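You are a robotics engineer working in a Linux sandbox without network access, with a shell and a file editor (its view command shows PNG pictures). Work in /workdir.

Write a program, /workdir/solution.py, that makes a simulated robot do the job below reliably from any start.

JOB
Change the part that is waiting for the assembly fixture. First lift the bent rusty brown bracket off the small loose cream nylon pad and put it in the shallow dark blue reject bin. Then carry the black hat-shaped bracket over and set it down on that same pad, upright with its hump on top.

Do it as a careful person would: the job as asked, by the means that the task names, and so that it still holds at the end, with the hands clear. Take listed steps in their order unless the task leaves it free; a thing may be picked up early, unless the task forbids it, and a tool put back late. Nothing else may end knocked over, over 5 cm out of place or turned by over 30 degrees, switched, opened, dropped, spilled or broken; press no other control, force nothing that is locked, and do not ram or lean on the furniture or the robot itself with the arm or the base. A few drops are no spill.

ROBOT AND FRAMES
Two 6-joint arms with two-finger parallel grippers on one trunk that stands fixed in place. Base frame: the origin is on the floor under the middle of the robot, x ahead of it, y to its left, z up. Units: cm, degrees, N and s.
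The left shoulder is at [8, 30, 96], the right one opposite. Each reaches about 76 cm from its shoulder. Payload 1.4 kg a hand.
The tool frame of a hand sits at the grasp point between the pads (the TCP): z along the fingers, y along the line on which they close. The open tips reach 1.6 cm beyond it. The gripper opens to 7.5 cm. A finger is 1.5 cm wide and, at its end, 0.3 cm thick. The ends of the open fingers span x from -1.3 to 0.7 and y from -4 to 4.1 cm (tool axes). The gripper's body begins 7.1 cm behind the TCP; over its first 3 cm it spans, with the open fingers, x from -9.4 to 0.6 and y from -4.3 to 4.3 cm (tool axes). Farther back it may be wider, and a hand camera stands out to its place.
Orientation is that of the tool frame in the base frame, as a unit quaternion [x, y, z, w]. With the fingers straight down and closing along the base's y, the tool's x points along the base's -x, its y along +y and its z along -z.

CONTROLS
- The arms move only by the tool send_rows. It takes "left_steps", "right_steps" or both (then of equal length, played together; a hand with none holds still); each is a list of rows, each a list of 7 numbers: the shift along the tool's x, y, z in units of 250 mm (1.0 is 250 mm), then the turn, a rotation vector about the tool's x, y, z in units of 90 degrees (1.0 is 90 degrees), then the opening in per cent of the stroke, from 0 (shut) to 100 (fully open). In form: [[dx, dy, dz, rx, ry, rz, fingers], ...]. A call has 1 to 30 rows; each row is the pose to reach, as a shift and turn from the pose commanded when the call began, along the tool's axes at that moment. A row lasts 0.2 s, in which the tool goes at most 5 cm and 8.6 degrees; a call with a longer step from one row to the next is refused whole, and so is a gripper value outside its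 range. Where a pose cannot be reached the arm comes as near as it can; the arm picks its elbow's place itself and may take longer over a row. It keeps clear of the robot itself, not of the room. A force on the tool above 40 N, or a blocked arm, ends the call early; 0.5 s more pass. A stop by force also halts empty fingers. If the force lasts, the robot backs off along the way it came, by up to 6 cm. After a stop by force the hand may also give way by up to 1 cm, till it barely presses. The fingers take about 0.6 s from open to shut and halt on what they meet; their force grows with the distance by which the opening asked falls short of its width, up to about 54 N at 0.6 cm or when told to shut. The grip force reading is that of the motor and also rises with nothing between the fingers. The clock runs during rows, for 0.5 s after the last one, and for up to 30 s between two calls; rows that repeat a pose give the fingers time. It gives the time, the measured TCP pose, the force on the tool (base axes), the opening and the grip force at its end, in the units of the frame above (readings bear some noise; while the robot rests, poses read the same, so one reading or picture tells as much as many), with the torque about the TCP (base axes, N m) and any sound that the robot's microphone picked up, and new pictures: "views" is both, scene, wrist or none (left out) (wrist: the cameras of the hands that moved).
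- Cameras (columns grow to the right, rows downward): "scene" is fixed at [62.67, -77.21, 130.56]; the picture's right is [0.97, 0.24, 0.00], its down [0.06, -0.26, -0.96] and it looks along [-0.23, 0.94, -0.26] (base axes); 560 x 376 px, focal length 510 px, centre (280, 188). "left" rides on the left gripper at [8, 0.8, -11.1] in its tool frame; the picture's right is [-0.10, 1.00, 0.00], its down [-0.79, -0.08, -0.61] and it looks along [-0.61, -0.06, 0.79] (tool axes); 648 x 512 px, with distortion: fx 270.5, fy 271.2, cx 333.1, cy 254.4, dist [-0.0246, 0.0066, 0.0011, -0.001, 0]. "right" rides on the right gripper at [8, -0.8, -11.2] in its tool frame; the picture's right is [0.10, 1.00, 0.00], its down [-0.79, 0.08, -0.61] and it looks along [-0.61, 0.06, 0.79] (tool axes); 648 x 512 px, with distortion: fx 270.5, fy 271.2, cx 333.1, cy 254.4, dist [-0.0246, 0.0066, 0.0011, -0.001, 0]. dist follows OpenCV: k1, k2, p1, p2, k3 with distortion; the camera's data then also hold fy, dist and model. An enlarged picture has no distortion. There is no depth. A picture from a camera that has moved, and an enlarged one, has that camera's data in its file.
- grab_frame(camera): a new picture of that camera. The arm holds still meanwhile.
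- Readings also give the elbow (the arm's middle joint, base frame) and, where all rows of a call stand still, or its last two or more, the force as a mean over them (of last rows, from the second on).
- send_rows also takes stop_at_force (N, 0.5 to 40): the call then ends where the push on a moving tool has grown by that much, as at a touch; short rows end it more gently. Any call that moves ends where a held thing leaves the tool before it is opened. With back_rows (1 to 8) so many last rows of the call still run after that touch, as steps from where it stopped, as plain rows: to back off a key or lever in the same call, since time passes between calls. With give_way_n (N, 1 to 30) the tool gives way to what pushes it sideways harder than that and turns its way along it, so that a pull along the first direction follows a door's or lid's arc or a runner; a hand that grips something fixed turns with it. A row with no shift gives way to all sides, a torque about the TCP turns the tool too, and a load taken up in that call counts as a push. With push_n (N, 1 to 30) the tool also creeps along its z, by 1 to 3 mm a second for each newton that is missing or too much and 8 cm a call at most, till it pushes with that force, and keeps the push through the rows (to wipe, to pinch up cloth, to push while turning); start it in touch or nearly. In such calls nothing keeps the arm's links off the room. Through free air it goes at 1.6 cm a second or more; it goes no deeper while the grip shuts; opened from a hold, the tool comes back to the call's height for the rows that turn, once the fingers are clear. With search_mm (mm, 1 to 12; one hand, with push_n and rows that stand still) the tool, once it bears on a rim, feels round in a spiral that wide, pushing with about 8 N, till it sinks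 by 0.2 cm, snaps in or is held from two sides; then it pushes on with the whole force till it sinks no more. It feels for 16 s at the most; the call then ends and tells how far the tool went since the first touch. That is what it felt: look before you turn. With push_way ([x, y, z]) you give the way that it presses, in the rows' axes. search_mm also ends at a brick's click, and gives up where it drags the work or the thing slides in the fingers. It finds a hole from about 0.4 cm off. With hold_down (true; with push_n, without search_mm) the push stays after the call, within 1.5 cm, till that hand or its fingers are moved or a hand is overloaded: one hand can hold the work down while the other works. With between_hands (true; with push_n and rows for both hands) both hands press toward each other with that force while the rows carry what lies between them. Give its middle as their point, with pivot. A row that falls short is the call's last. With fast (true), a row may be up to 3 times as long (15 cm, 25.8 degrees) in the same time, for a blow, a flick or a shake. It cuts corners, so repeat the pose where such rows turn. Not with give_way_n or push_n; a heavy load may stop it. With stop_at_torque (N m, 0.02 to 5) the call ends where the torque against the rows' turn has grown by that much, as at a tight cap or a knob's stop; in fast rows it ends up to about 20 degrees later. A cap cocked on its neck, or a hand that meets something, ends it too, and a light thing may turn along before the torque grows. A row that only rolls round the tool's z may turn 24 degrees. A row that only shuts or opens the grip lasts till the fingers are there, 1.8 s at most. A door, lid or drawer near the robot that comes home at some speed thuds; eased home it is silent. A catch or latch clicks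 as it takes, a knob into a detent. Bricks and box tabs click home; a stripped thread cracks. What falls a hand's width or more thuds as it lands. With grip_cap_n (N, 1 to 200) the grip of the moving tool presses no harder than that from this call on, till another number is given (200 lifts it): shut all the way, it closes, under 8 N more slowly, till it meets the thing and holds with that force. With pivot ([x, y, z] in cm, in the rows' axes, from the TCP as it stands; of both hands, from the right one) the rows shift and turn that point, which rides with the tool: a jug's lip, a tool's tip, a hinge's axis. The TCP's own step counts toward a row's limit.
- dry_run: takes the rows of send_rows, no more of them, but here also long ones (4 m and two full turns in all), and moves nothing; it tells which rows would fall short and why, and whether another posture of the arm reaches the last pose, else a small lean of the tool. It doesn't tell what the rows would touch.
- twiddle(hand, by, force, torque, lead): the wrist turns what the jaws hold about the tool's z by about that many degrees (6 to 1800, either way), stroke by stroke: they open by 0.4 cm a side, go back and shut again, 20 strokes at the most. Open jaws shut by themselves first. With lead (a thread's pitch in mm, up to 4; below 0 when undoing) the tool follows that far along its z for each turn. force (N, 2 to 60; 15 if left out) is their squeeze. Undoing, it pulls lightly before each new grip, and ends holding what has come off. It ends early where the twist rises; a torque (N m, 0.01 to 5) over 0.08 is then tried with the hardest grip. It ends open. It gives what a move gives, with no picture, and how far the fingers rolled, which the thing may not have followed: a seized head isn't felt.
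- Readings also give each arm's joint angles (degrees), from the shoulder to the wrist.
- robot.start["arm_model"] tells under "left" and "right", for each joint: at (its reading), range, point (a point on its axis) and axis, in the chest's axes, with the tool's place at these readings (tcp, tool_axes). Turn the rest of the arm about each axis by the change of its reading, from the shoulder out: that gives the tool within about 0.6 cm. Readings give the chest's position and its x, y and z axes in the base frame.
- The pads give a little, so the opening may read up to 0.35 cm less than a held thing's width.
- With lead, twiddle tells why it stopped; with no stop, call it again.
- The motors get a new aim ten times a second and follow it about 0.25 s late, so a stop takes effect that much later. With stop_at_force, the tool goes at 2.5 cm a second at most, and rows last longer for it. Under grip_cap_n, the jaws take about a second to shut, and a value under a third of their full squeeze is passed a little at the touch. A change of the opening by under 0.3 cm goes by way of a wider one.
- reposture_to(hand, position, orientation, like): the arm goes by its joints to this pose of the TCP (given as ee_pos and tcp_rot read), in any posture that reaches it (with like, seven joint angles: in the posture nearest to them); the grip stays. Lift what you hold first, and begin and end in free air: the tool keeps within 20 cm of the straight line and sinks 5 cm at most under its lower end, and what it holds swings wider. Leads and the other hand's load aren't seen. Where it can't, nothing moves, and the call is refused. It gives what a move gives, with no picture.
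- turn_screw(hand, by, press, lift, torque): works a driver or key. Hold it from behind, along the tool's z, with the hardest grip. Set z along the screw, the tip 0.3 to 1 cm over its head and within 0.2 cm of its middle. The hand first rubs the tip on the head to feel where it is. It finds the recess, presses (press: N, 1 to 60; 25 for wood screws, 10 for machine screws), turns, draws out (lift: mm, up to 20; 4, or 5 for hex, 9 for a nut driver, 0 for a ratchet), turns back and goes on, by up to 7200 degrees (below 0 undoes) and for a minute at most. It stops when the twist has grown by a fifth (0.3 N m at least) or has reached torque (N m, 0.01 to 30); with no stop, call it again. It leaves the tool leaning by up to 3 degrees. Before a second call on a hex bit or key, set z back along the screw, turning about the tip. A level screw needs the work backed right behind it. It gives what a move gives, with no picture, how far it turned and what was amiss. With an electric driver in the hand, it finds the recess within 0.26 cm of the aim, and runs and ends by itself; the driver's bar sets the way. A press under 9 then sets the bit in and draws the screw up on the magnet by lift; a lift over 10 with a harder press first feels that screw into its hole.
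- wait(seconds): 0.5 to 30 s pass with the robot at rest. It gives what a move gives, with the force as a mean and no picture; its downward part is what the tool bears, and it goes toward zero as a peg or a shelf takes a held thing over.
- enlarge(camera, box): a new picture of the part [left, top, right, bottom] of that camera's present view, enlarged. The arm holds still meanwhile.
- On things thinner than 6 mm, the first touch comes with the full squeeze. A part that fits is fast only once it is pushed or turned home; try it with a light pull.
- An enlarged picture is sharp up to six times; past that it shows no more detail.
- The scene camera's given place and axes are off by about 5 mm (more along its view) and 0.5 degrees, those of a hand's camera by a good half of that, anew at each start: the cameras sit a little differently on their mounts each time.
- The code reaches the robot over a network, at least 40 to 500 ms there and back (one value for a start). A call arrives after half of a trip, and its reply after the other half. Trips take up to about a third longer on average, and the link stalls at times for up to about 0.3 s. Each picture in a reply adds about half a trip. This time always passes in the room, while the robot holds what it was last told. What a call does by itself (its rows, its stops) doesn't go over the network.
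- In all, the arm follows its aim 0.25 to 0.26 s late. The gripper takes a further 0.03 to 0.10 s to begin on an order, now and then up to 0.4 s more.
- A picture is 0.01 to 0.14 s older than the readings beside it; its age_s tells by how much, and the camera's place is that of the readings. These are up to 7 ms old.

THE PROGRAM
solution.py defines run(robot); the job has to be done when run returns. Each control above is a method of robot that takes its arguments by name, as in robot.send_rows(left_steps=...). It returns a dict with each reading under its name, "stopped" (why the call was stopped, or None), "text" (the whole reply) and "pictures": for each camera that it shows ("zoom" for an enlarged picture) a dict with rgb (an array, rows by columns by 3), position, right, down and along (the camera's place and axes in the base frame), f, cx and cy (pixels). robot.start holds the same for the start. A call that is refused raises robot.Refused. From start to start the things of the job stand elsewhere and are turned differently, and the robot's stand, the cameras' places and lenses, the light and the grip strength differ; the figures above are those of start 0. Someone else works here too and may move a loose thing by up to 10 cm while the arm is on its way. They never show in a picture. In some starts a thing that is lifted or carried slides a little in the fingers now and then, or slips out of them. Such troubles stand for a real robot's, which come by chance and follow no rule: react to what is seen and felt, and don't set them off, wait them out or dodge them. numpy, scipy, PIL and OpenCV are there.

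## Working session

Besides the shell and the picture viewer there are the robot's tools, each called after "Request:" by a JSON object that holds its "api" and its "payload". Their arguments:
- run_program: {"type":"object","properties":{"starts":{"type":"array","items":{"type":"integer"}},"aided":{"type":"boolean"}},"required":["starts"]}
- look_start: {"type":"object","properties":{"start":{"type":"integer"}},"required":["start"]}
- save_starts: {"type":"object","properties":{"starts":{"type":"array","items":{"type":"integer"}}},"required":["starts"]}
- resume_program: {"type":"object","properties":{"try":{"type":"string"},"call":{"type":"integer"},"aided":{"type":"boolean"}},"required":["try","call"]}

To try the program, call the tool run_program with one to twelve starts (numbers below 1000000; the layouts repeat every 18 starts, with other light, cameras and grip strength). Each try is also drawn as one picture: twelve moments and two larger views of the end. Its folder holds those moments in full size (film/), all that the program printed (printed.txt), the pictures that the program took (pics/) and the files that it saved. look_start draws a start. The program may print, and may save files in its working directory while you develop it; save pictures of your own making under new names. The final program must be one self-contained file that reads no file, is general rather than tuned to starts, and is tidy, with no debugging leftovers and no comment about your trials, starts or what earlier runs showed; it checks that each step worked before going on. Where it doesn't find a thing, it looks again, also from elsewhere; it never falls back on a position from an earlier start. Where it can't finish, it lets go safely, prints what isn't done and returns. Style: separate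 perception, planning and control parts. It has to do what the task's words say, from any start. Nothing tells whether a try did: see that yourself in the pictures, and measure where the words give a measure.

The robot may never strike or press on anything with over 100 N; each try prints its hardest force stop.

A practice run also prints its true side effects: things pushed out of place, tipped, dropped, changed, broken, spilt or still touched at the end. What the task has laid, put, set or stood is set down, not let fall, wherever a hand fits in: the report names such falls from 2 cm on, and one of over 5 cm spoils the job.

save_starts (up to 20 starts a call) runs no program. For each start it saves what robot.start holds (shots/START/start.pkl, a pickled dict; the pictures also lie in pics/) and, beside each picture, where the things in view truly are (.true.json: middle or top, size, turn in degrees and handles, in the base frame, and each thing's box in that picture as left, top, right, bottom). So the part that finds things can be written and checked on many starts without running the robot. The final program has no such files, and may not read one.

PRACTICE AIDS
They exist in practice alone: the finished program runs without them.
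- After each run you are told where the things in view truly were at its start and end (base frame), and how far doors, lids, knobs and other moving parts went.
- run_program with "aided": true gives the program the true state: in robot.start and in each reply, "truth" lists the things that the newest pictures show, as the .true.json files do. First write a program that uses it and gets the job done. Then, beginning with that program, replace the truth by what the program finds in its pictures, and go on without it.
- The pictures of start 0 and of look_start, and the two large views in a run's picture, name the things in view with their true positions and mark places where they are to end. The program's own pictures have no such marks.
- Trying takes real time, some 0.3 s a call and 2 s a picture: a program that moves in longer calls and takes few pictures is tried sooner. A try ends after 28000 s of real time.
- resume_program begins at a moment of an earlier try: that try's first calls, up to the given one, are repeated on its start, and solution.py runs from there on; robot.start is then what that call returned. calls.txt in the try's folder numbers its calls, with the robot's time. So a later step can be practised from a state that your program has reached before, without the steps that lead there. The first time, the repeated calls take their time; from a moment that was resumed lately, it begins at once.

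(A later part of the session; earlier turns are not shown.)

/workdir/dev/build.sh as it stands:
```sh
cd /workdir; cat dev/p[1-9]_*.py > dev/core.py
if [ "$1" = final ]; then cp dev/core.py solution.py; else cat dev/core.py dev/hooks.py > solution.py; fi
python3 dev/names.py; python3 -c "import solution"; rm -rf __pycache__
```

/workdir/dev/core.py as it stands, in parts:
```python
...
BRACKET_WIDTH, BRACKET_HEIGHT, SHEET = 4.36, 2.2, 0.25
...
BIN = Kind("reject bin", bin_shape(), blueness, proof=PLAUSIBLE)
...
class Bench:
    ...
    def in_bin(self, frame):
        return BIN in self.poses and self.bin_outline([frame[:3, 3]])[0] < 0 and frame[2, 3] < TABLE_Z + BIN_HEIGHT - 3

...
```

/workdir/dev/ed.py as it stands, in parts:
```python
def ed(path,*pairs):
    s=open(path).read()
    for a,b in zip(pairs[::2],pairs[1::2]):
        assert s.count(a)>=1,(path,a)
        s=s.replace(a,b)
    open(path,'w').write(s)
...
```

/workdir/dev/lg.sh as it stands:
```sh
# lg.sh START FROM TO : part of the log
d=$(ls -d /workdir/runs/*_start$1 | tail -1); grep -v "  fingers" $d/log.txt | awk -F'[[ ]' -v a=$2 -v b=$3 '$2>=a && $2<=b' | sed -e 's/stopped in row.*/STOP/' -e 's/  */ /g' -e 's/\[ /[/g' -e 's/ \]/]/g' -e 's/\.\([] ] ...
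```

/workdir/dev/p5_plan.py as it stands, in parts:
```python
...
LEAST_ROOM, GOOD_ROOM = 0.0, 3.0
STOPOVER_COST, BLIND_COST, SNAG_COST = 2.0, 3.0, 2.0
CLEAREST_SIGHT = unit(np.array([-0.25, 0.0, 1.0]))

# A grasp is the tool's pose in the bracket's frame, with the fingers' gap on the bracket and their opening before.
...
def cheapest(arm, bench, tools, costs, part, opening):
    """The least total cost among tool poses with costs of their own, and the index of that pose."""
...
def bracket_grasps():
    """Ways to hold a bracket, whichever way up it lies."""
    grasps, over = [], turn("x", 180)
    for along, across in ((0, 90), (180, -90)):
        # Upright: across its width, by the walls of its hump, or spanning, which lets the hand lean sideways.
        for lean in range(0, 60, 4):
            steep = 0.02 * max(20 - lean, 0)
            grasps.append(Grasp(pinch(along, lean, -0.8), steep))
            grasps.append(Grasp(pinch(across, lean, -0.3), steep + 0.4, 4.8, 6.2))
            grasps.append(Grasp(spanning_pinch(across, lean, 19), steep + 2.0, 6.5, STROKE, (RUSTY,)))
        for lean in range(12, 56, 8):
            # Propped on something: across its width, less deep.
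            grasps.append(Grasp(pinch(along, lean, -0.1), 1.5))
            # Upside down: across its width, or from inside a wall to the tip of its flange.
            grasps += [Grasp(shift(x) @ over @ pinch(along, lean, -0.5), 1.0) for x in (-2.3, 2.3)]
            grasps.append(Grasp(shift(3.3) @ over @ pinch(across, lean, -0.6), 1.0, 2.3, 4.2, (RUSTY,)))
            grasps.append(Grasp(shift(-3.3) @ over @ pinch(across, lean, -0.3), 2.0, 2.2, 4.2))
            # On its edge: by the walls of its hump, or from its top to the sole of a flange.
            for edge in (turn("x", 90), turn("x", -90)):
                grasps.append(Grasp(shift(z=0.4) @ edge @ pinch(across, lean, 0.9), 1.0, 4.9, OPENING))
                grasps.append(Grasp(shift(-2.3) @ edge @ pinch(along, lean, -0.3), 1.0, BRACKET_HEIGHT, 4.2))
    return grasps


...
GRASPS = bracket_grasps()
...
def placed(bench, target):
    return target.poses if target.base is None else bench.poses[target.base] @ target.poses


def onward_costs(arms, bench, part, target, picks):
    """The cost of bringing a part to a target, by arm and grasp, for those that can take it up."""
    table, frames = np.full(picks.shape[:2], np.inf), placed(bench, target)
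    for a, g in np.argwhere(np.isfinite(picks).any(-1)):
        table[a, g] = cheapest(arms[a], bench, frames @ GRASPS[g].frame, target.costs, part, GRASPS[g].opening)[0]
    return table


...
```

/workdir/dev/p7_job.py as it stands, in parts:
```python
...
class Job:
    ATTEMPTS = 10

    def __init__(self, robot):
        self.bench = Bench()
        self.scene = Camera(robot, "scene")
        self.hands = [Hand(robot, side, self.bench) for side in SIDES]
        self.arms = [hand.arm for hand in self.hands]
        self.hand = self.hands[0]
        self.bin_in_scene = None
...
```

```bash
cd /workdir && python3 dev/t3.py 2>&1 | cut -c1-170
```

```text
35932 198
0
   rus l 6.2 [58. 15. 93.] h-0 r-11 l28 sp3.8 rm3.3 -> bin [51. 53. 93.] h83 r0 l28 sp2.8 rm3.3/3.9 tilt0 c1.4 top107 l0 legs3 t1.3/0.2
   hat l 6.2 [54. -9. 92.] h-26 r0 l44 sp2.1 rm3.1 -> pad [57. 15. 94.] h-46 r0 l44 sp7.6 rm2.7/0.1 tilt0 c1.8 top99 l0 legs5 t0.1/0.1
1
   rus l 6.2 [58. 13. 93.] h-0 r-11 l28 sp3.4 rm2.9 -> bin [50. 46. 93.] h90 r0 l28 sp3.6 rm3.3/3.9 tilt0 c1.4 top107 l0 legs3 t1.6/0.5
   hat l 6.4 [57.  2. 92.] h-10 r0 l40 sp3.5 rm3.7 -> pad [57. 13. 93.] h-24 r0 l40 sp7.5 rm2.7/0.1 tilt0 c1.5 top99 l0 legs3 t0.2/0.1
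2
   rus r 6.2 [ 62. -13.  93.] h-0 r-11 l44 sp3.3 rm2.6 -> bin [51.  7. 95.] h83 r-19 l31 sp2.3 rm1.6/4.5 tilt22 c5.2 top106 l0 legs3 t7.2/0.1
   hat r 6.4 [ 50. -20.  92.] h58 r0 l40 sp7.4 rm3.7 -> pad [ 62. -14.  93.] h36 r0 l40 sp2.6 rm2.8/0.1 tilt0 c1.4 top99 l0 legs3 t0.2/0.0
3
   rus r 6.2 [ 67. -17.  93.] h-0 r-11 l48 sp2.0 rm2.5 -> None [ 53. -13.  93.] h-30 r0 l36 sp5.6 rm2.6/2.9 tilt12 c7.7 top99 l0 legs3 t4.1/0.0
   rus l 6.2 [ 53. -13.  92.] h-30 r0 l48 sp2.3 rm2.1 -> bin [58. 18. 94.] h-9 r-0 l24 sp1.2 rm2.6/3.6 tilt24 c2.8 top105 l0 legs3 t5.9/0.1
   hat r 6.2 [ 57. -24.  92.] h1 r0 l48 sp11.3 rm2.1 -> pad [ 67. -18.  94.] h34 r0 l48 sp1.7 rm3.5/0.1 tilt0 c3.0 top99 l0 legs3 t1.1/0.0
4
   rus l 6.2 [57. -5. 93.] h-0 r-11 l44 sp1.9 rm2.8 -> bin [50. 28. 93.] h77 r0 l32 sp3.2 rm4.3/4.3 tilt12 c1.7 top107 l0 legs3 t0.7/0.2
   hat r 6.4 [ 51. -32.  92.] h-68 r0 l40 sp4.8 rm3.7 -> pad [57. -6. 93.] h32 r0 l40 sp4.9 rm3.0/0.1 tilt0 c1.7 top101 l0 legs3 t0.2/0.1
5
   rus r 7.5 [53. -8. 93.] h0 r8 l28 sp6.0 rm2.7 -> bin [45. 11. 93.] h7 r9 l28 sp1.1 rm1.5/3.7 tilt10 c4.7 top106 l0 legs3 t12.2/0.4
   hat r 6.4 [ 42. -17.  92.] h84 r0 l40 sp4.7 rm3.7 -> pad [52. -8. 93.] h32 r0 l40 sp9.8 rm3.0/0.1 tilt0 c1.7 top99 l0 legs3 t0.4/0.0
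6
   rus l 6.2 [52. -6. 93.] h-0 r-11 l36 sp2.1 rm4.2 -> bin [45. 33. 93.] h77 r0 l24 sp4.3 rm4.0/4.3 tilt12 c1.6 top107 l0 legs3 t2.1/0.4
   hat r 6.4 [ 41. -25.  92.] h-55 r0 l40 sp4.7 rm3.7 -> pad [52. -6. 93.] h-32 r0 l40 sp2.8 rm3.0/0.1 tilt0 c1.4 top99 l0 legs3 t0.3/0.1
7
   rus r 7.5 [ 57. -11.  93.] h0 r8 l40 sp7.5 rm1.7 -> None [46. -9. 93.] h-17 r9 l28 sp7.3 rm5.0/3.8 tilt16 c4.9 top107 l0 legs3 t11.0/0.2
   rus l 6.2 [46. -8. 93.] h-14 r0 l32 sp2.2 rm3.2 -> bin [49. 14. 93.] h48 r0 l20 sp3.6 rm2.5/3.6 tilt12 c1.9 top107 l0 legs3 t2.4/0.2
   hat r 6.4 [ 50. -32.  92.] h23 r0 l40 sp9.4 rm3.7 -> pad [ 57. -10.  93.] h36 r0 l40 sp6.1 rm2.5/0.1 tilt0 c1.4 top103 l0 legs3 t0.2/0.1
8
   rus l 7.5 [57. -1. 93.] h-0 r8 l48 sp1.8 rm0.9 -> bin [49. 16. 93.] h-93 r9 l36 sp3.8 rm2.7/3.5 tilt16 c2.5 top107 l0 legs3 t7.4/0.3
   hat r 6.4 [ 50. -17.  92.] h-55 r0 l40 sp4.1 rm3.7 -> pad [58. -1. 93.] h44 r0 l40 sp2.5 rm2.4/0.1 tilt0 c2.2 top105 l0 legs3 t0.2/0.1
9
   rus r 6.2 [62. -4. 93.] h-0 r-11 l48 sp0.9 rm2.5 -> None [52.  3. 93.] h60 r0 l36 sp3.0 rm5.7/5.4 tilt12 c3.8 top99 l0 legs3 t5.8/0.0
   rus l 6.4 [52.  4. 92.] h-30 r0 l24 sp2.5 rm4.2 -> bin [50. 31. 92.] h-71 r0 l24 sp4.3 rm3.3/5.4 tilt0 c1.4 top106 l0 legs3 t0.8/0.2
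   hat r 6.4 [ 64. -28.  92.] h-0 r0 l44 sp6.2 rm2.6 -> pad [62. -5. 93.] h28 r0 l44 sp2.2 rm4.0/0.1 tilt0 c1.7 top99 l0 legs5 t0.1/0.1
10
   rus l 7.5 [52.  8. 93.] h0 r8 l32 sp4.6 rm2.7 -> bin [42. 32. 93.] h-9 r9 l20 sp10.7 rm2.6/3.5 tilt16 c2.0 top107 l0 legs3 t1.0/0.2
   hat l 6.4 [41. -3. 92.] h-79 r0 l40 sp8.4 rm3.7 -> pad [52.  9. 93.] h32 r0 l40 sp4.5 rm3.0/0.1 tilt0 c1.7 top99 l0 legs3 t0.2/0.0
11
   rus l 6.2 [57.  1. 93.] h-0 r-11 l36 sp1.9 rm4.2 -> bin [47. 29. 93.] h-69 r0 l24 sp4.8 rm3.5/3.9 tilt12 c1.6 top107 l0 legs3 t1.6/0.5
   hat r 6.4 [ 48. -13.  92.] h-62 r0 l40 sp2.4 rm3.7 -> pad [57. -0. 93.] h32 r0 l40 sp2.6 rm3.0/0.1 tilt0 c1.7 top99 l0 legs3 t0.4/0.1
12
   rus r 6.2 [ 53. -21.  93.] h-0 r-11 l28 sp7.4 rm3.3 -> bin [46. 12. 93.] h80 r0 l40 sp1.8 rm2.7/3.9 tilt12 c2.1 top107 l0 legs3 t3.8/0.5
   hat r 6.4 [ 42. -43.  92.] h-27 r0 l36 sp11.2 rm3.8 -> pad [ 52. -21.  93.] h-24 r0 l36 sp8.4 rm2.8/0.1 tilt0 c1.1 top99 l0 legs3 t0.6/0.1
13
   rus r 6.2 [62. -7. 93.] h-0 r-11 l44 sp0.9 rm1.9 -> None [51.  2. 92.] h-0 r0 l44 sp5.7 rm3.2/2.6 tilt0 c3.8 top99 l0 legs3 t6.6/0.0
   rus l 6.2 [52.  2. 93.] h-0 r0 l28 sp2.2 rm3.2 -> bin [54. 26. 93.] h-74 r0 l28 sp2.8 rm4.3/4.3 tilt0 c1.4 top106 l0 legs3 t0.9/0.3
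   hat r 6.2 [ 52. -10.  92.] h37 r0 l44 sp10.6 rm3.1 -> pad [62. -8. 94.] h42 r0 l44 sp2.3 rm3.1/0.1 tilt0 c1.6 top99 l0 legs3 t0.3/0.1
14
   rus l 6.2 [53.  5. 93.] h-0 r-11 l28 sp4.9 rm3.3 -> bin [46. 47. 93.] h101 r0 l28 sp3.5 rm3.7/4.3 tilt0 c1.4 top111 l0 legs3 t2.2/0.6
   hat l 6.4 [ 42. -11.  92.] h-3 r0 l36 sp2.7 rm3.8 -> pad [52.  5. 93.] h-24 r0 l36 sp7.0 rm2.8/0.1 tilt0 c1.4 top99 l0 legs3 t0.4/0.1
15
   rus l 6.2 [57.  2. 93.] h-0 r-11 l36 sp2.5 rm1.8 -> bin [47. 26. 93.] h-63 r0 l24 sp6.0 rm3.3/3.9 tilt12 c1.6 top107 l0 legs3 t1.7/0.3
   hat r 6.2 [ 52. -25.  92.] h-7 r0 l44 sp10.6 rm3.1 -> pad [58.  1. 94.] h50 r0 l44 sp2.8 rm2.8/0.1 tilt0 c2.0 top99 l0 legs5 t0.3/0.2
16
   rus l 6.2 [52. -7. 93.] h0 r-11 l40 sp2.8 rm4.2 -> bin [44. 17. 93.] h-64 r0 l28 sp7.2 rm3.3/3.9 tilt12 c1.6 top107 l0 legs3 t2.8/0.2
   hat r 6.4 [ 36. -20.  92.] h-14 r0 l36 sp8.3 rm3.8 -> pad [52. -7. 93.] h-24 r0 l36 sp3.9 rm2.8/0.1 tilt0 c1.3 top99 l0 legs3 t0.2/0.0
17
   rus r 6.2 [ 67. -16.  93.] h-0 r-11 l48 sp1.8 rm2.5 -> None [ 53. -11.  93.] h75 r0 l36 sp4.3 rm5.7/6.5 tilt12 c6.0 top99 l0 legs3 t5.4/0.1
   rus l 6.4 [ 53. -11.  92.] h-15 r0 l44 sp1.0 rm2.7 -> bin [58. 12. 92.] h-74 r0 l44 sp2.1 rm3.0/4.4 tilt0 c1.9 top106 l0 legs3 t2.4/0.4
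   hat r 6.4 [ 60. -30.  92.] h-67 r0 l44 sp1.2 rm2.6 -> pad [ 67. -17.  93.] h20 r0 l44 sp1.2 rm4.0/0.1 tilt0 c2.9 top99 l0 legs3 t2.7/0.1
```

```bash
cd /workdir && cat dev/key.sh; grep -nE "SLIDE|hold|SETBACK|GRASP|mv . [0-9]+ " runs/019_start236/log.txt | cut -c1-170 | sed -n 12,50p
```

```text
sh /workdir/dev/lg.sh $1 $2 $3 | grep -A1 -E "SETB|GRASP|GOAL|ident.*s0\.[6-9]|TOUCH|SLIDE" | awk '/SETB|GRASP|GOAL|ident.*s0\.[6-9]|TOUCH|SLIDE/{print; p=($0~/SETB/); next} p&&/ mv /{print; p=0}' | sed -e 's/ F \[.*\]//' | cut -c1-105 | uniq -f2
24:[21 38s]     mv r 5 [ 63.9 -13.4  93.6] h-0 r-10 l42 err [ 0.1  0.1 -0.6] 0 gap 6.19 F [7. 3. 3.] 
25:[22 39s]     mv r 2 [ 63.9 -13.4  93.1] h-1 r-10 l41 err [ 0.1  0.1 -0.2] 0 gap 6.19 F [12.  7.  2.] 
26:[23 40s]     mv r 2 [ 63.9 -13.4  93.2] h-0 r-10 l41 err [ 0.1  0.1 -0.2] 0 gap 6.19 F [6. 4. 2.] 
29:[25 42s]     mv r 3 [ 63.8 -13.4  93.2] h-0 r-10 l42 err [ 0.  -0.  -0.3] 0 gap 6.19 F [ 3.  2. -0.] 
30:[26 43s]     mv r 2 [ 63.8 -13.4  93.2] h-0 r-10 l41 err [-0.  -0.1 -0.2] 0 gap 6.19 F [ 3.  2. -1.] 
31:[27 44s]     mv r 2 [ 63.8 -13.5  93.2] h-0 r-10 l41 err [-0.2 -0.1 -0.1] 0 gap 6.19 F [-2. -1. -2.] 
32:[28 45s]     mv r 2 [ 63.8 -13.5  93.2] h-0 r-10 l41 err [-0.  -0.1  0.6] 0 gap 6.19 F [-4. -2. -1.] 
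35:[30 47s]     mv r 3 [ 63.8 -13.4  93.2] h-1 r-10 l41 err [0.1 0.  0.5] 0 gap 6.19 F [2. 1. 0.] 
36:[31 48s]     mv r 2 [ 63.8 -13.4  93.3] h-1 r-10 l41 err [ 0.1  0.  -0.2] 0 gap 6.19 F [3. 1. 2.] 
39:[33 50s]     mv r 5 [ 63.8 -13.3  93.1] h-1 r-10 l41 err [ 0.2 -0.1 -0. ] 0 gap 4.92 F [3. 1. 1.] 
40:[34 52s]     mv r 7 [ 64.  -13.4  96.5] h-1 r-10 l41 err [-0.4 -0.2 -0.2] 1 gap 4.92 F [-7. -3. -3.] 
41:[35 52s]    hold [-0.11  0.02  0.13] [-1.  0. -2.] s0.91 gap 4.92 tip [ 0.01 -0.09 -0.42]
44:[36 55s]     mv r 6 [ 55.8 -13.6  96.3] h-1 r-10 l40 err [ 0.2 -0.2 -1.1] 2 gap 4.92 F [ 7.  3. -0.] 
46:[37 57s]     mv r 8 [ 56.  -13.7 106.9] h-1 r-10 l39 err [-0.4 -0.   0.7] 1 gap 4.92 F [-6. -4. -6.] 
47:[38 62s]     mv r 22 [ 51.8   6.9 106.9] h77 r-26 l38 err [ 0.1 -0.3  0. ] 1 gap 4.41 F [-8. -8. -7.] 
48:[39 62s] SLIDE [ 0.7  -0.    0.72] [ 3. -1.  1.] s0.95 gap 4.41 tip [ 0.04 -0.03  0.59]
52:[40 64s]     mv r 4 [ 51.6   7.3 106.8] h78 r-27 l40 err [ 0.2  0.1 -1.2] 1 gap 4.41 F [5. 6. 3.] 
53:[41 66s]     mv r 6 [ 51.7   7.3 107.4] h78 r-26 l40 err [-0.1 -0.1  1.2] 2 gap 4.41 F [-6. -4. -4.] 
54:[42 71s]     mv r 18 [ 51.6   7.3 102.4] h81 r-22 l34 err [0.  0.2 0.3] 0 gap 4.41 F [1. 1. 0.] 
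56:[44 74s] SETBACK the rusty bracket has slipped
57:[44 74s]     mv r 15 [51.6  7.3 97.4] h82 r-18 l30 err [0.2 0.2 2.2] 3 gap 0.0 F [-3. -3. -2.] stopped in row 11 (right hand): the held thing left the tool; the comman
58:[45 76s]     mv r 5 [51.8  7.4 99.5] h82 r-21 l32 err [-0.  0.  0.] 0 gap 0.0 F [-1. -1. -1.] 
59:[46 78s]     mv r 3 [51.8  7.5 99.6] h82 r-21 l32 err [-0.  0.  0.] 0 gap 1.5 F [-3. -3. -2.] 
60:[47 80s]     mv r 8 [ 51.8   7.5 104. ] h80 r-24 l36 err [ 0.   0.2 -0.8] 1 gap 1.5 F [ 1.  1. -1.] 
62:[49 82s]     mv r 3 [ 51.8   7.6 103.2] h80 r-24 l36 err [ 0.  -0.2  0. ] 0 gap 6.38 F [6. 6. 3.] 
63:[50 84s]     mv r 3 [ 51.8   7.5 106. ] h79 r-26 l38 err [-0.1 -0.   0.3] 0 gap 6.38 F [-3. -3. -3.] 
64:[51 90s]     mv r 27 [ 24.5 -30.  106. ] h0 r-0 l15 err [ 0.2 -0.   0.1] 1 gap 6.38 F [1. 2. 3.] 
65:[52 94s]     mv l 20 [ 49.    9.3 106. ] h-55 r8 l26 err [0.1 0.3 0.6] 1 gap 7.5 F [-3.  2. -2.] 
66:[53 96s]     mv l 2 [ 49.    9.3 105. ] h-55 r7 l25 err [-0.1 -0.   0. ] 0 gap 7.5 F [-4.  2. -2.] 
69:[55 96s] GRASP rusty bracket left [54.9  1.7 94.8] h-88 r0 l52 op6.4 c1.0 sp1.3 rm0.5
70:[56 101s]     mv l 3 [ 49.    9.3 108.3] h-54 r10 l30 err [ 0.1 -0.1 -1.2] 2 gap 6.4 F [-3.  1. -4.] 
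71:[57 105s]     mv l 15 [ 54.9   1.7 108.3] h-87 r14 l61 err [-0.2 -0.3  0.2] 1 gap 6.4 F [11. -2.  4.] 
74:[59 111s]     mv l 18 [ 54.9   1.7 100.3] h-88 r1 l53 err [-0.1  0.   1.7] 2 gap 6.4 F [ 0. -0.  2.] 
75:[60 112s]     mv l 5 [ 54.9   1.7 100.7] h-88 r3 l54 err [ 0.1  0.  -1.6] 2 gap 6.4 F [ 4. -1.  0.] 
76:[61 114s]     mv l 4 [ 55.    1.7 100. ] h-88 r2 l53 err [-0.   0.   1.5] 2 gap 6.4 F [-4.  1. -1.] 
77:[62 115s]     mv l 4 [ 54.9   1.7 100.7] h-88 r3 l54 err [-0.1  0.  -1.6] 2 gap 6.4 F [ 1.  0. -0.] 
81:[63 115s] GRASP rusty bracket left [54.9  1.7 94.8] h-88 r0 l52 op6.4 c1.0 sp3.4 rm0.5
82:[64 118s]     mv l 7 [54.9  1.7 97.7] h-89 r1 l53 err [0. 0. 0.] 0 gap 6.4 F [ 7. -2.  2.] 
86:[66 121s]     mv l 9 [54.9  1.7 94.8] h-88 r1 l53 err [0.2 0.  0.5] 1 gap 6.38 F [ 9. -2.  2.] 
```

```bash
cd /workdir && grep -nE "SLIDE|hold|SETBACK|mv . [0-9]+ " runs/019_start222/log.txt | cut -c1-170 | grep -B9 "has slipped" | tail -22; echo; grep -nE "SLIDE|hold|SETBACK|mv . [0-9]+ " runs/018_start206/log.txt | cut -c1-170 | grep -B16 "has slipped" | tail -22; echo;  grep -nE "SLIDE|hold|SETBACK|mv . [0-9]+ " runs/019_start217/log.txt | cut -c1-170 | grep -B7 "has slipped" | tail -22
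```

```text
--
111:[89 151s]     mv l 6 [ 47.2  -0.8 105. ] h-9 r-13 l35 err [-0.1 -0.2  0.6] 1 gap 6.42 F [ 7. -7.  6.] 
114:[92 167s]     mv l 23 [ 24.5  30.  105.6] h-0 r-0 l15 err [0.4 0.3 0.4] 1 gap 6.42 F [ 2. -2.  2.] 
116:[93 172s]     mv r 21 [ 53.5  -8.6 105.2] h-6 r12 l32 err [-0.  -0.3  0.1] 0 gap 7.5 F [5. 2. 3.] 
117:[94 174s]     mv r 6 [53.5 -8.6 98.1] h-6 r10 l28 err [-0.  -0.  -0.3] 0 gap 7.5 F [9. 3. 3.] 
122:[96 176s]     mv r 4 [53.6 -8.4 97.4] h-6 r10 l28 err [0.1 0.2 0. ] 1 gap 7.5 F [-3. -1. -0.] 
123:[97 179s]     mv r 7 [53.6 -8.1 95.5] h-6 r9 l29 err [-0.  -0.  -0.2] 1 gap 7.5 F [4. 2. 2.] 
127:[99 182s]     mv r 9 [53.6 -7.6 92.7] h-6 r9 l28 err [0.1 0.  0.4] 0 gap 7.5 F [-2. -0.  1.] 
128:[100 183s]     mv r 2 [53.7 -7.6 92.8] h-6 r9 l29 err [ 0.1 -0.1 -0.1] 0 gap 7.5 F [2. 0. 0.] 
131:[102 185s]     mv r 5 [53.9 -7.8 92.7] h-6 r9 l30 err [ 0.1  0.1 -0. ] 0 gap 6.51 F [-0. -0. -0.] 
132:[103 188s] SETBACK the rusty bracket has slipped
--
172:[133 248s]     mv l 10 [60.8  1.2 92.4] h-7 r-0 l44 err [ 0.  -0.1  1.1] 2 gap 6.18 F [-13.   9.  -4.] 
173:[134 250s]     mv l 4 [60.8  1.2 92.6] h-6 r-0 l45 err [ 0.1 -0.1  0.1] 0 gap 6.18 F [ 8. -3.  3.] 
174:[135 251s]     mv l 2 [60.8  1.2 92.5] h-6 r-0 l45 err [ 0.2 -0.1 -0.2] 0 gap 6.18 F [ 5. -4.  3.] 
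175:[136 252s]     mv l 2 [60.8  1.2 92.3] h-6 r-0 l46 err [ 0.2 -0.1  0. ] 1 gap 6.18 F [ 8. -7.  3.] 
178:[138 254s]     mv l 5 [61.1  1.2 92.4] h-6 r-1 l46 err [-0.2  0.1 -0.1] 0 gap 4.88 F [-2.  1. -1.] 
179:[139 256s]     mv l 7 [60.9  1.3 95.7] h-6 r-1 l47 err [-0.6  0.4 -1.3] 3 gap 4.84 F [11. -7.  2.] 
180:[140 256s]    hold [ 0.25 -0.03 -0.01] [ 0. -1.  0.] s0.91 gap 4.84 tip [-0.04  0.25 -0.21]
183:[141 260s]     mv l 10 [44.5  1.6 94.4] h-6 r0 l44 err [-0.  -0.  -0.5] 1 gap 4.84 F [ 4. -4.  0.] 
185:[142 262s]     mv l 8 [ 44.5   1.6 105.8] h-7 r0 l44 err [-0.6  0.4  0.6] 1 gap 4.84 F [-6.  8. -7.] 
186:[143 265s] SETBACK the rusty bracket has slipped


16:[18 33s]     mv l 5 [57.2 14.  98.8] h1 r-13 l27 err [-0.2 -0.2  0.4] 1 gap 6.4 F [-0.  1.  2.] 
21:[20 37s]     mv l 10 [57.2 13.4 96.3] h1 r-13 l28 err [ 0.1 -0.1 -0.1] 0 gap 6.2 F [1. 0. 2.] 
25:[22 40s]     mv l 9 [57.2 12.8 93.4] h1 r-13 l28 err [ 0.1 -0.  -0. ] 0 gap 6.17 F [ 9. -1.  5.] 
28:[24 43s]     mv l 5 [57.3 12.8 93.4] h1 r-13 l28 err [-0.1  0.   0. ] 0 gap 4.9 F [-2.  1.  1.] 
29:[25 45s]     mv l 7 [57.2 12.9 96.8] h1 r-13 l28 err [-0.4  0.1 -0.6] 1 gap 4.9 F [-14.   4.  -6.] 
30:[26 45s]    hold [ 0.01 -0.04 -0.02] [-0.  0. -0.] s0.95 gap 4.9 tip [-0.04 -0.21 -0.3 ]
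33:[27 47s]     mv l 6 [49.3 13.  96.2] h1 r-12 l27 err [-0.   0.  -0.9] 1 gap 4.9 F [11. -2.  1.] 
35:[28 50s] SETBACK the rusty bracket has slipped
```

```bash
cd /workdir && cp -r dev /tmp/dev_backup_019 && cat dev/ed.py && python3 - <<'E'
import sys; sys.path.insert(0,'dev')
from ed import *
ed('dev/p5_plan.py','''def onward_costs(arms, bench, part, target, picks):
    """The cost of bringing a part to a target, by arm and grasp, for those that can take it up."""
    table, frames = np.full(picks.shape[:2], np.inf), placed(bench, target)
    for a, g in np.argwhere(np.isfinite(picks).any(-1)):
        table[a, g] = cheapest(arms[a], bench, frames @ GRASPS[g].frame, target.costs, part, GRASPS[g].opening)[0]
    return table
''','''def slip_costs(bench, part, target):
    """The cost of each grasp for how easily it loses the part on the way to a target.

    Only across its width is a bracket held by parallel faces; off sloping ones it soon slips once it slides.
    That is worst on the high way over the bin's rim.
    """
    stays_low = target.base is not BIN or (part in bench.poses and bench.in_bin(bench.poses[part]))
    return np.array([grasp.gap != BRACKET_WIDTH for grasp in GRASPS]) * (LOW_SLIP_COST if stays_low else HIGH_SLIP_COST)


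def onward_costs(arms, bench, part, target, picks):
    """The cost of bringing a part to a target, by arm and grasp, for those that can take it up."""
    table, frames = np.full(picks.shape[:2], np.inf), placed(bench, target)
    for a, g in np.argwhere(np.isfinite(picks).any(-1)):
        table[a, g] = cheapest(arms[a], bench, frames @ GRASPS[g].frame, target.costs, part, GRASPS[g].opening)[0]
    return table + slip_costs(bench, part, target)
''','''STOPOVER_COST, BLIND_COST, SNAG_COST = 2.0, 3.0, 2.0
''','''STOPOVER_COST, BLIND_COST, SNAG_COST = 2.0, 3.0, 2.0
LOW_SLIP_COST, HIGH_SLIP_COST = 1.2, 7.0
''','''steep + 0.4, 4.8, 6.2))''','''steep, 4.8, 6.2))''','''steep + 2.0, 6.5''','''steep + 1.6, 6.5''')
ed('dev/p7_job.py','ATTEMPTS = 10','ATTEMPTS = 14')
E
sh dev/build.sh; python3 dev/t3.py 2>&1 | cut -c1-170
```

```text
def ed(path,*pairs):
    s=open(path).read()
    for a,b in zip(pairs[::2],pairs[1::2]):
        assert s.count(a)>=1,(path,a)
        s=s.replace(a,b)
    open(path,'w').write(s)
def between(path,a,b,new):
    s=open(path).read(); i=s.index(a); j=s.index(b,i+1) if b else len(s)
    open(path,'w').write(s[:i]+new+s[j:])
35932 198
0
   rus l 6.2 [58. 15. 93.] h-0 r-11 l28 sp3.8 rm3.3 -> None [47.  9. 93.] h-0 r0 l28 sp9.1 rm7.2/5.8 tilt0 c2.9 top99 l0 legs3 t11.1/0.1
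   rus l 6.4 [47.  9. 92.] h-90 r0 l20 sp4.4 rm4.2 -> bin [48. 51. 92.] h65 r0 l20 sp4.7 rm3.2/5.7 tilt0 c1.4 top106 l0 legs3 t2.2/0.3
   hat l 6.2 [54. -9. 92.] h-26 r0 l44 sp2.1 rm3.1 -> pad [57. 15. 94.] h-46 r0 l44 sp7.6 rm2.7/0.1 tilt0 c1.8 top99 l0 legs5 t2.3/0.1
1
   rus l 6.2 [58. 13. 93.] h-0 r-11 l28 sp3.4 rm2.9 -> None [47.  7. 93.] h-0 r0 l28 sp8.4 rm5.7/4.3 tilt0 c2.9 top99 l0 legs3 t7.7/0.2
   rus l 6.4 [47.  7. 92.] h-90 r0 l20 sp3.9 rm3.1 -> bin [48. 38. 92.] h-90 r0 l20 sp1.4 rm3.0/5.4 tilt0 c1.2 top106 l0 legs3 t2.3/0.2
   hat l 6.4 [57.  2. 92.] h-10 r0 l40 sp3.5 rm3.7 -> pad [57. 13. 93.] h-24 r0 l40 sp7.5 rm2.7/0.1 tilt0 c1.5 top99 l0 legs3 t0.3/0.1
2
   rus r 6.2 [ 62. -13.  93.] h-0 r-11 l44 sp3.3 rm2.6 -> None [ 52. -36.  93.] h-0 r0 l32 sp11.1 rm6.7/7.0 tilt12 c7.5 top99 l0 legs3 t8.9/0.1
   rus r 6.4 [ 52. -35.  92.] h90 r0 l-0 sp2.1 rm4.2 -> bin [52. 16. 94.] h-65 r36 l-19 sp1.5 rm2.4/3.4 tilt40 c5.0 top108 l0 legs3 t8.3/0.3
   hat r 6.4 [ 50. -20.  92.] h58 r0 l40 sp7.4 rm3.7 -> pad [ 62. -14.  93.] h36 r0 l40 sp2.6 rm2.8/0.1 tilt0 c1.4 top99 l0 legs3 t0.2/0.0
3
   rus r 6.2 [ 67. -17.  93.] h-0 r-11 l48 sp2.0 rm2.5 -> None [ 53. -12.  93.] h75 r0 l36 sp4.4 rm5.1/4.8 tilt12 c9.4 top99 l0 legs3 t4.3/0.1
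   rus l 6.4 [ 53. -11.  92.] h-15 r0 l48 sp2.4 rm1.4 -> bin [61.  9. 93.] h-81 r12 l48 sp3.0 rm1.9/4.3 tilt12 c3.4 top106 l0 legs3 t5.2/0.2
   hat r 6.2 [ 57. -24.  92.] h1 r0 l48 sp11.3 rm2.1 -> pad [ 67. -18.  94.] h34 r0 l48 sp1.7 rm3.5/0.1 tilt0 c3.0 top99 l0 legs3 t1.2/0.0
4
   rus r 6.2 [57. -5. 93.] h-0 r-11 l44 sp3.3 rm2.8 -> None [47. -4. 93.] h60 r0 l32 sp8.2 rm5.1/3.0 tilt12 c3.7 top99 l0 legs3 t7.1/0.1
   rus l 6.4 [47. -3. 92.] h-30 r0 l24 sp2.7 rm3.1 -> bin [50. 28. 92.] h59 r0 l24 sp5.5 rm3.2/5.4 tilt0 c1.4 top106 l0 legs3 t1.9/0.4
   hat r 6.4 [ 51. -32.  92.] h-68 r0 l40 sp4.8 rm3.7 -> pad [57. -6. 93.] h32 r0 l40 sp4.9 rm3.0/0.1 tilt0 c1.7 top101 l0 legs3 t0.2/0.1
5
   rus r 6.4 [53. -8. 93.] h90 r-0 l37 sp1.8 rm1.1 -> bin [48. 21. 93.] h79 r-24 l48 sp2.0 rm1.9/3.4 tilt24 c4.0 top112 l0 legs3 t6.5/0.4
   hat r 6.4 [ 42. -17.  92.] h84 r0 l40 sp4.7 rm3.7 -> pad [52. -8. 93.] h32 r0 l40 sp9.8 rm3.0/0.1 tilt0 c1.7 top99 l0 legs3 t0.2/0.0
6
   rus r 6.2 [52. -6. 93.] h-0 r-11 l32 sp2.7 rm4.1 -> None [41. -8. 93.] h15 r0 l32 sp10.2 rm6.3/5.5 tilt0 c3.2 top99 l0 legs3 t7.1/0.0
   rus l 6.4 [42. -8. 92.] h-75 r0 l24 sp2.3 rm2.9 -> bin [42. 23. 92.] h-85 r0 l24 sp4.2 rm3.3/5.4 tilt0 c0.9 top106 l0 legs3 t2.5/0.2
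   hat r 6.4 [ 41. -25.  92.] h-55 r0 l40 sp4.7 rm3.7 -> pad [52. -6. 93.] h-32 r0 l40 sp2.8 rm3.0/0.1 tilt0 c1.4 top99 l0 legs3 t0.2/0.0
7
   rus r 7.5 [ 57. -11.  93.] h0 r8 l40 sp7.5 rm1.7 -> None [ 47. -17.  93.] h13 r9 l28 sp11.3 rm6.9/6.6 tilt16 c5.3 top105 l0 legs3 t6.9/0.1
   rus l 6.4 [ 47. -15.  92.] h-74 r0 l44 sp2.2 rm2.7 -> bin [55. 13. 93.] h-60 r12 l44 sp7.7 rm2.3/5.4 tilt12 c1.8 top106 l0 legs3 t2.3/0.2
   hat r 6.4 [ 50. -32.  92.] h23 r0 l40 sp9.4 rm3.7 -> pad [ 57. -10.  93.] h36 r0 l40 sp6.1 rm2.5/0.1 tilt0 c1.4 top103 l0 legs3 t0.2/0.1
8
   rus r 7.5 [57. -1. 93.] h-0 r8 l36 sp2.1 rm1.1 -> None [48. -5. 93.] h75 r9 l36 sp5.3 rm3.6/3.1 tilt10 c4.4 top106 l0 legs3 t4.7/0.1
   rus l 6.4 [47. -4. 92.] h-15 r0 l28 sp3.1 rm3.2 -> bin [51. 19. 92.] h-91 r0 l28 sp3.6 rm3.1/5.7 tilt0 c1.4 top106 l0 legs3 t1.7/0.2
   hat r 6.4 [ 50. -17.  92.] h-55 r0 l40 sp4.1 rm3.7 -> pad [58. -1. 93.] h44 r0 l40 sp2.5 rm2.4/0.1 tilt0 c2.2 top105 l0 legs3 t0.2/0.1
9
   rus r 6.2 [62. -4. 93.] h-0 r-11 l48 sp0.9 rm2.5 -> None [52.  3. 93.] h60 r0 l36 sp3.0 rm5.7/5.4 tilt12 c3.8 top99 l0 legs3 t5.4/0.1
   rus l 6.4 [52.  4. 92.] h-30 r0 l24 sp2.5 rm4.2 -> bin [50. 31. 92.] h-71 r0 l24 sp4.3 rm3.3/5.4 tilt0 c1.4 top106 l0 legs3 t0.8/0.2
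   hat r 6.4 [ 64. -28.  92.] h-0 r0 l44 sp6.2 rm2.6 -> pad [62. -5. 93.] h28 r0 l44 sp2.2 rm4.0/0.1 tilt0 c1.7 top99 l0 legs5 t0.1/0.1
10
   rus l 7.5 [53.  8. 93.] h0 r8 l28 sp3.0 rm2.7 -> None [42.  8. 93.] h-0 r9 l28 sp8.6 rm2.9/3.3 tilt10 c4.1 top98 l0 legs3 t4.6/0.0
   rus l 6.4 [42.  9. 92.] h-90 r0 l-0 sp3.7 rm2.6 -> bin [47. 33. 92.] h-97 r0 l-0 sp2.3 rm3.2/5.7 tilt0 c0.8 top106 l0 legs3 t1.9/0.2
   hat l 6.4 [41. -3. 92.] h-79 r0 l40 sp8.4 rm3.7 -> pad [52.  9. 93.] h32 r0 l40 sp4.5 rm3.0/0.1 tilt0 c1.7 top99 l0 legs3 t0.2/0.0
11
   rus l 6.2 [57.  1. 93.] h-0 r-11 l36 sp1.9 rm4.2 -> None [46. -2. 93.] h15 r0 l36 sp3.9 rm3.6/2.8 tilt0 c3.3 top99 l0 legs3 t5.3/0.1
   rus l 6.4 [47. -2. 92.] h-75 r0 l24 sp2.3 rm3.3 -> bin [47. 29. 92.] h-69 r0 l24 sp4.8 rm3.3/5.4 tilt0 c0.8 top106 l0 legs3 t1.6/0.1
   hat r 6.4 [ 48. -13.  92.] h-62 r0 l40 sp2.4 rm3.7 -> pad [57. -0. 93.] h32 r0 l40 sp2.6 rm3.0/0.1 tilt0 c1.7 top99 l0 legs3 t0.2/0.0
12
   rus r 6.2 [ 53. -21.  93.] h-0 r-11 l28 sp7.4 rm3.3 -> None [ 42. -21.  93.] h-0 r0 l28 sp10.4 rm5.8/5.8 tilt0 c3.7 top99 l0 legs3 t6.0/0.0
   rus r 6.4 [ 42. -22.  92.] h90 r0 l40 sp2.9 rm3.7 -> bin [46. 12. 92.] h80 r0 l40 sp2.1 rm2.5/5.4 tilt0 c1.4 top106 l0 legs3 t2.5/0.2
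   hat r 6.4 [ 42. -43.  92.] h-27 r0 l36 sp11.2 rm3.8 -> pad [ 52. -21.  93.] h-24 r0 l36 sp8.4 rm2.8/0.1 tilt0 c1.1 top99 l0 legs3 t0.2/0.0
13
   rus r 6.2 [62. -7. 93.] h-0 r-11 l44 sp0.9 rm1.9 -> None [48.  2. 93.] h75 r0 l32 sp3.4 rm4.1/3.4 tilt12 c4.2 top99 l0 legs3 t4.3/0.0
   rus l 6.4 [48.  2. 92.] h-15 r0 l20 sp2.6 rm2.7 -> bin [54. 26. 92.] h-56 r0 l20 sp3.3 rm3.0/5.4 tilt0 c1.4 top106 l0 legs3 t1.3/0.2
   hat r 6.4 [52. -9. 92.] h-53 r0 l44 sp0.9 rm2.6 -> pad [62. -8. 93.] h36 r0 l44 sp3.0 rm3.4/0.1 tilt0 c1.8 top99 l0 legs3 t1.8/0.0
14
   rus l 6.2 [53.  5. 93.] h-0 r-11 l28 sp4.9 rm3.3 -> None [42.  7. 93.] h-0 r0 l28 sp8.5 rm7.2/5.8 tilt0 c2.9 top99 l0 legs3 t6.5/0.0
   rus l 6.4 [42.  7. 92.] h-90 r0 l20 sp6.0 rm3.3 -> bin [47. 39. 92.] h-79 r0 l20 sp2.5 rm2.6/5.7 tilt0 c0.9 top106 l0 legs3 t2.0/0.2
   hat l 6.4 [ 42. -11.  92.] h-3 r0 l36 sp2.7 rm3.8 -> pad [52.  5. 93.] h-24 r0 l36 sp7.0 rm2.8/0.1 tilt0 c1.4 top99 l0 legs3 t0.2/0.0
15
   rus r 7.5 [57.  1. 93.] h0 r8 l40 sp2.6 rm3.3 -> None [48. -4. 93.] h58 r9 l28 sp4.4 rm5.5/3.7 tilt16 c4.3 top99 l0 legs3 t5.9/0.0
   rus l 6.4 [47. -2. 92.] h-29 r0 l24 sp3.1 rm4.0 -> bin [47. 23. 92.] h-63 r0 l24 sp6.4 rm3.3/5.4 tilt0 c1.3 top106 l0 legs3 t1.7/0.2
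   hat r 6.4 [ 53. -26.  92.] h83 r0 l44 sp3.1 rm2.2 -> pad [57.  1. 93.] h36 r0 l44 sp3.7 rm3.4/0.1 tilt0 c1.8 top99 l0 legs5 t0.1/0.1
16
   rus r 6.2 [52. -7. 93.] h-0 r-11 l32 sp3.3 rm4.1 -> None [ 42. -12.  93.] h30 r0 l32 sp11.5 rm3.3/2.6 tilt0 c3.4 top99 l0 legs3 t6.4/0.0
   rus l 6.4 [ 42. -11.  92.] h-60 r0 l28 sp2.5 rm3.0 -> bin [45. 21. 92.] h-64 r0 l28 sp6.7 rm3.0/4.4 tilt0 c0.8 top106 l0 legs3 t2.0/0.1
   hat r 6.4 [ 36. -20.  92.] h-14 r0 l36 sp8.3 rm3.8 -> pad [52. -7. 93.] h-24 r0 l36 sp3.9 rm2.8/0.1 tilt0 c1.3 top99 l0 legs3 t0.2/0.0
17
   rus r 6.2 [ 67. -16.  93.] h-0 r-11 l48 sp1.8 rm2.5 -> None [ 53. -11.  93.] h75 r0 l36 sp4.3 rm5.7/6.5 tilt12 c6.0 top99 l0 legs3 t3.0/0.0
   rus l 6.4 [ 53. -11.  92.] h-15 r0 l44 sp1.0 rm2.7 -> bin [58. 12. 92.] h-74 r0 l44 sp2.1 rm3.0/4.4 tilt0 c1.9 top106 l0 legs3 t1.2/0.2
   hat r 6.4 [ 60. -30.  92.] h-67 r0 l44 sp1.2 rm2.6 -> pad [ 67. -17.  93.] h20 r0 l44 sp1.2 rm4.0/0.1 tilt0 c2.9 top99 l0 legs3 t1.3/0.0
```

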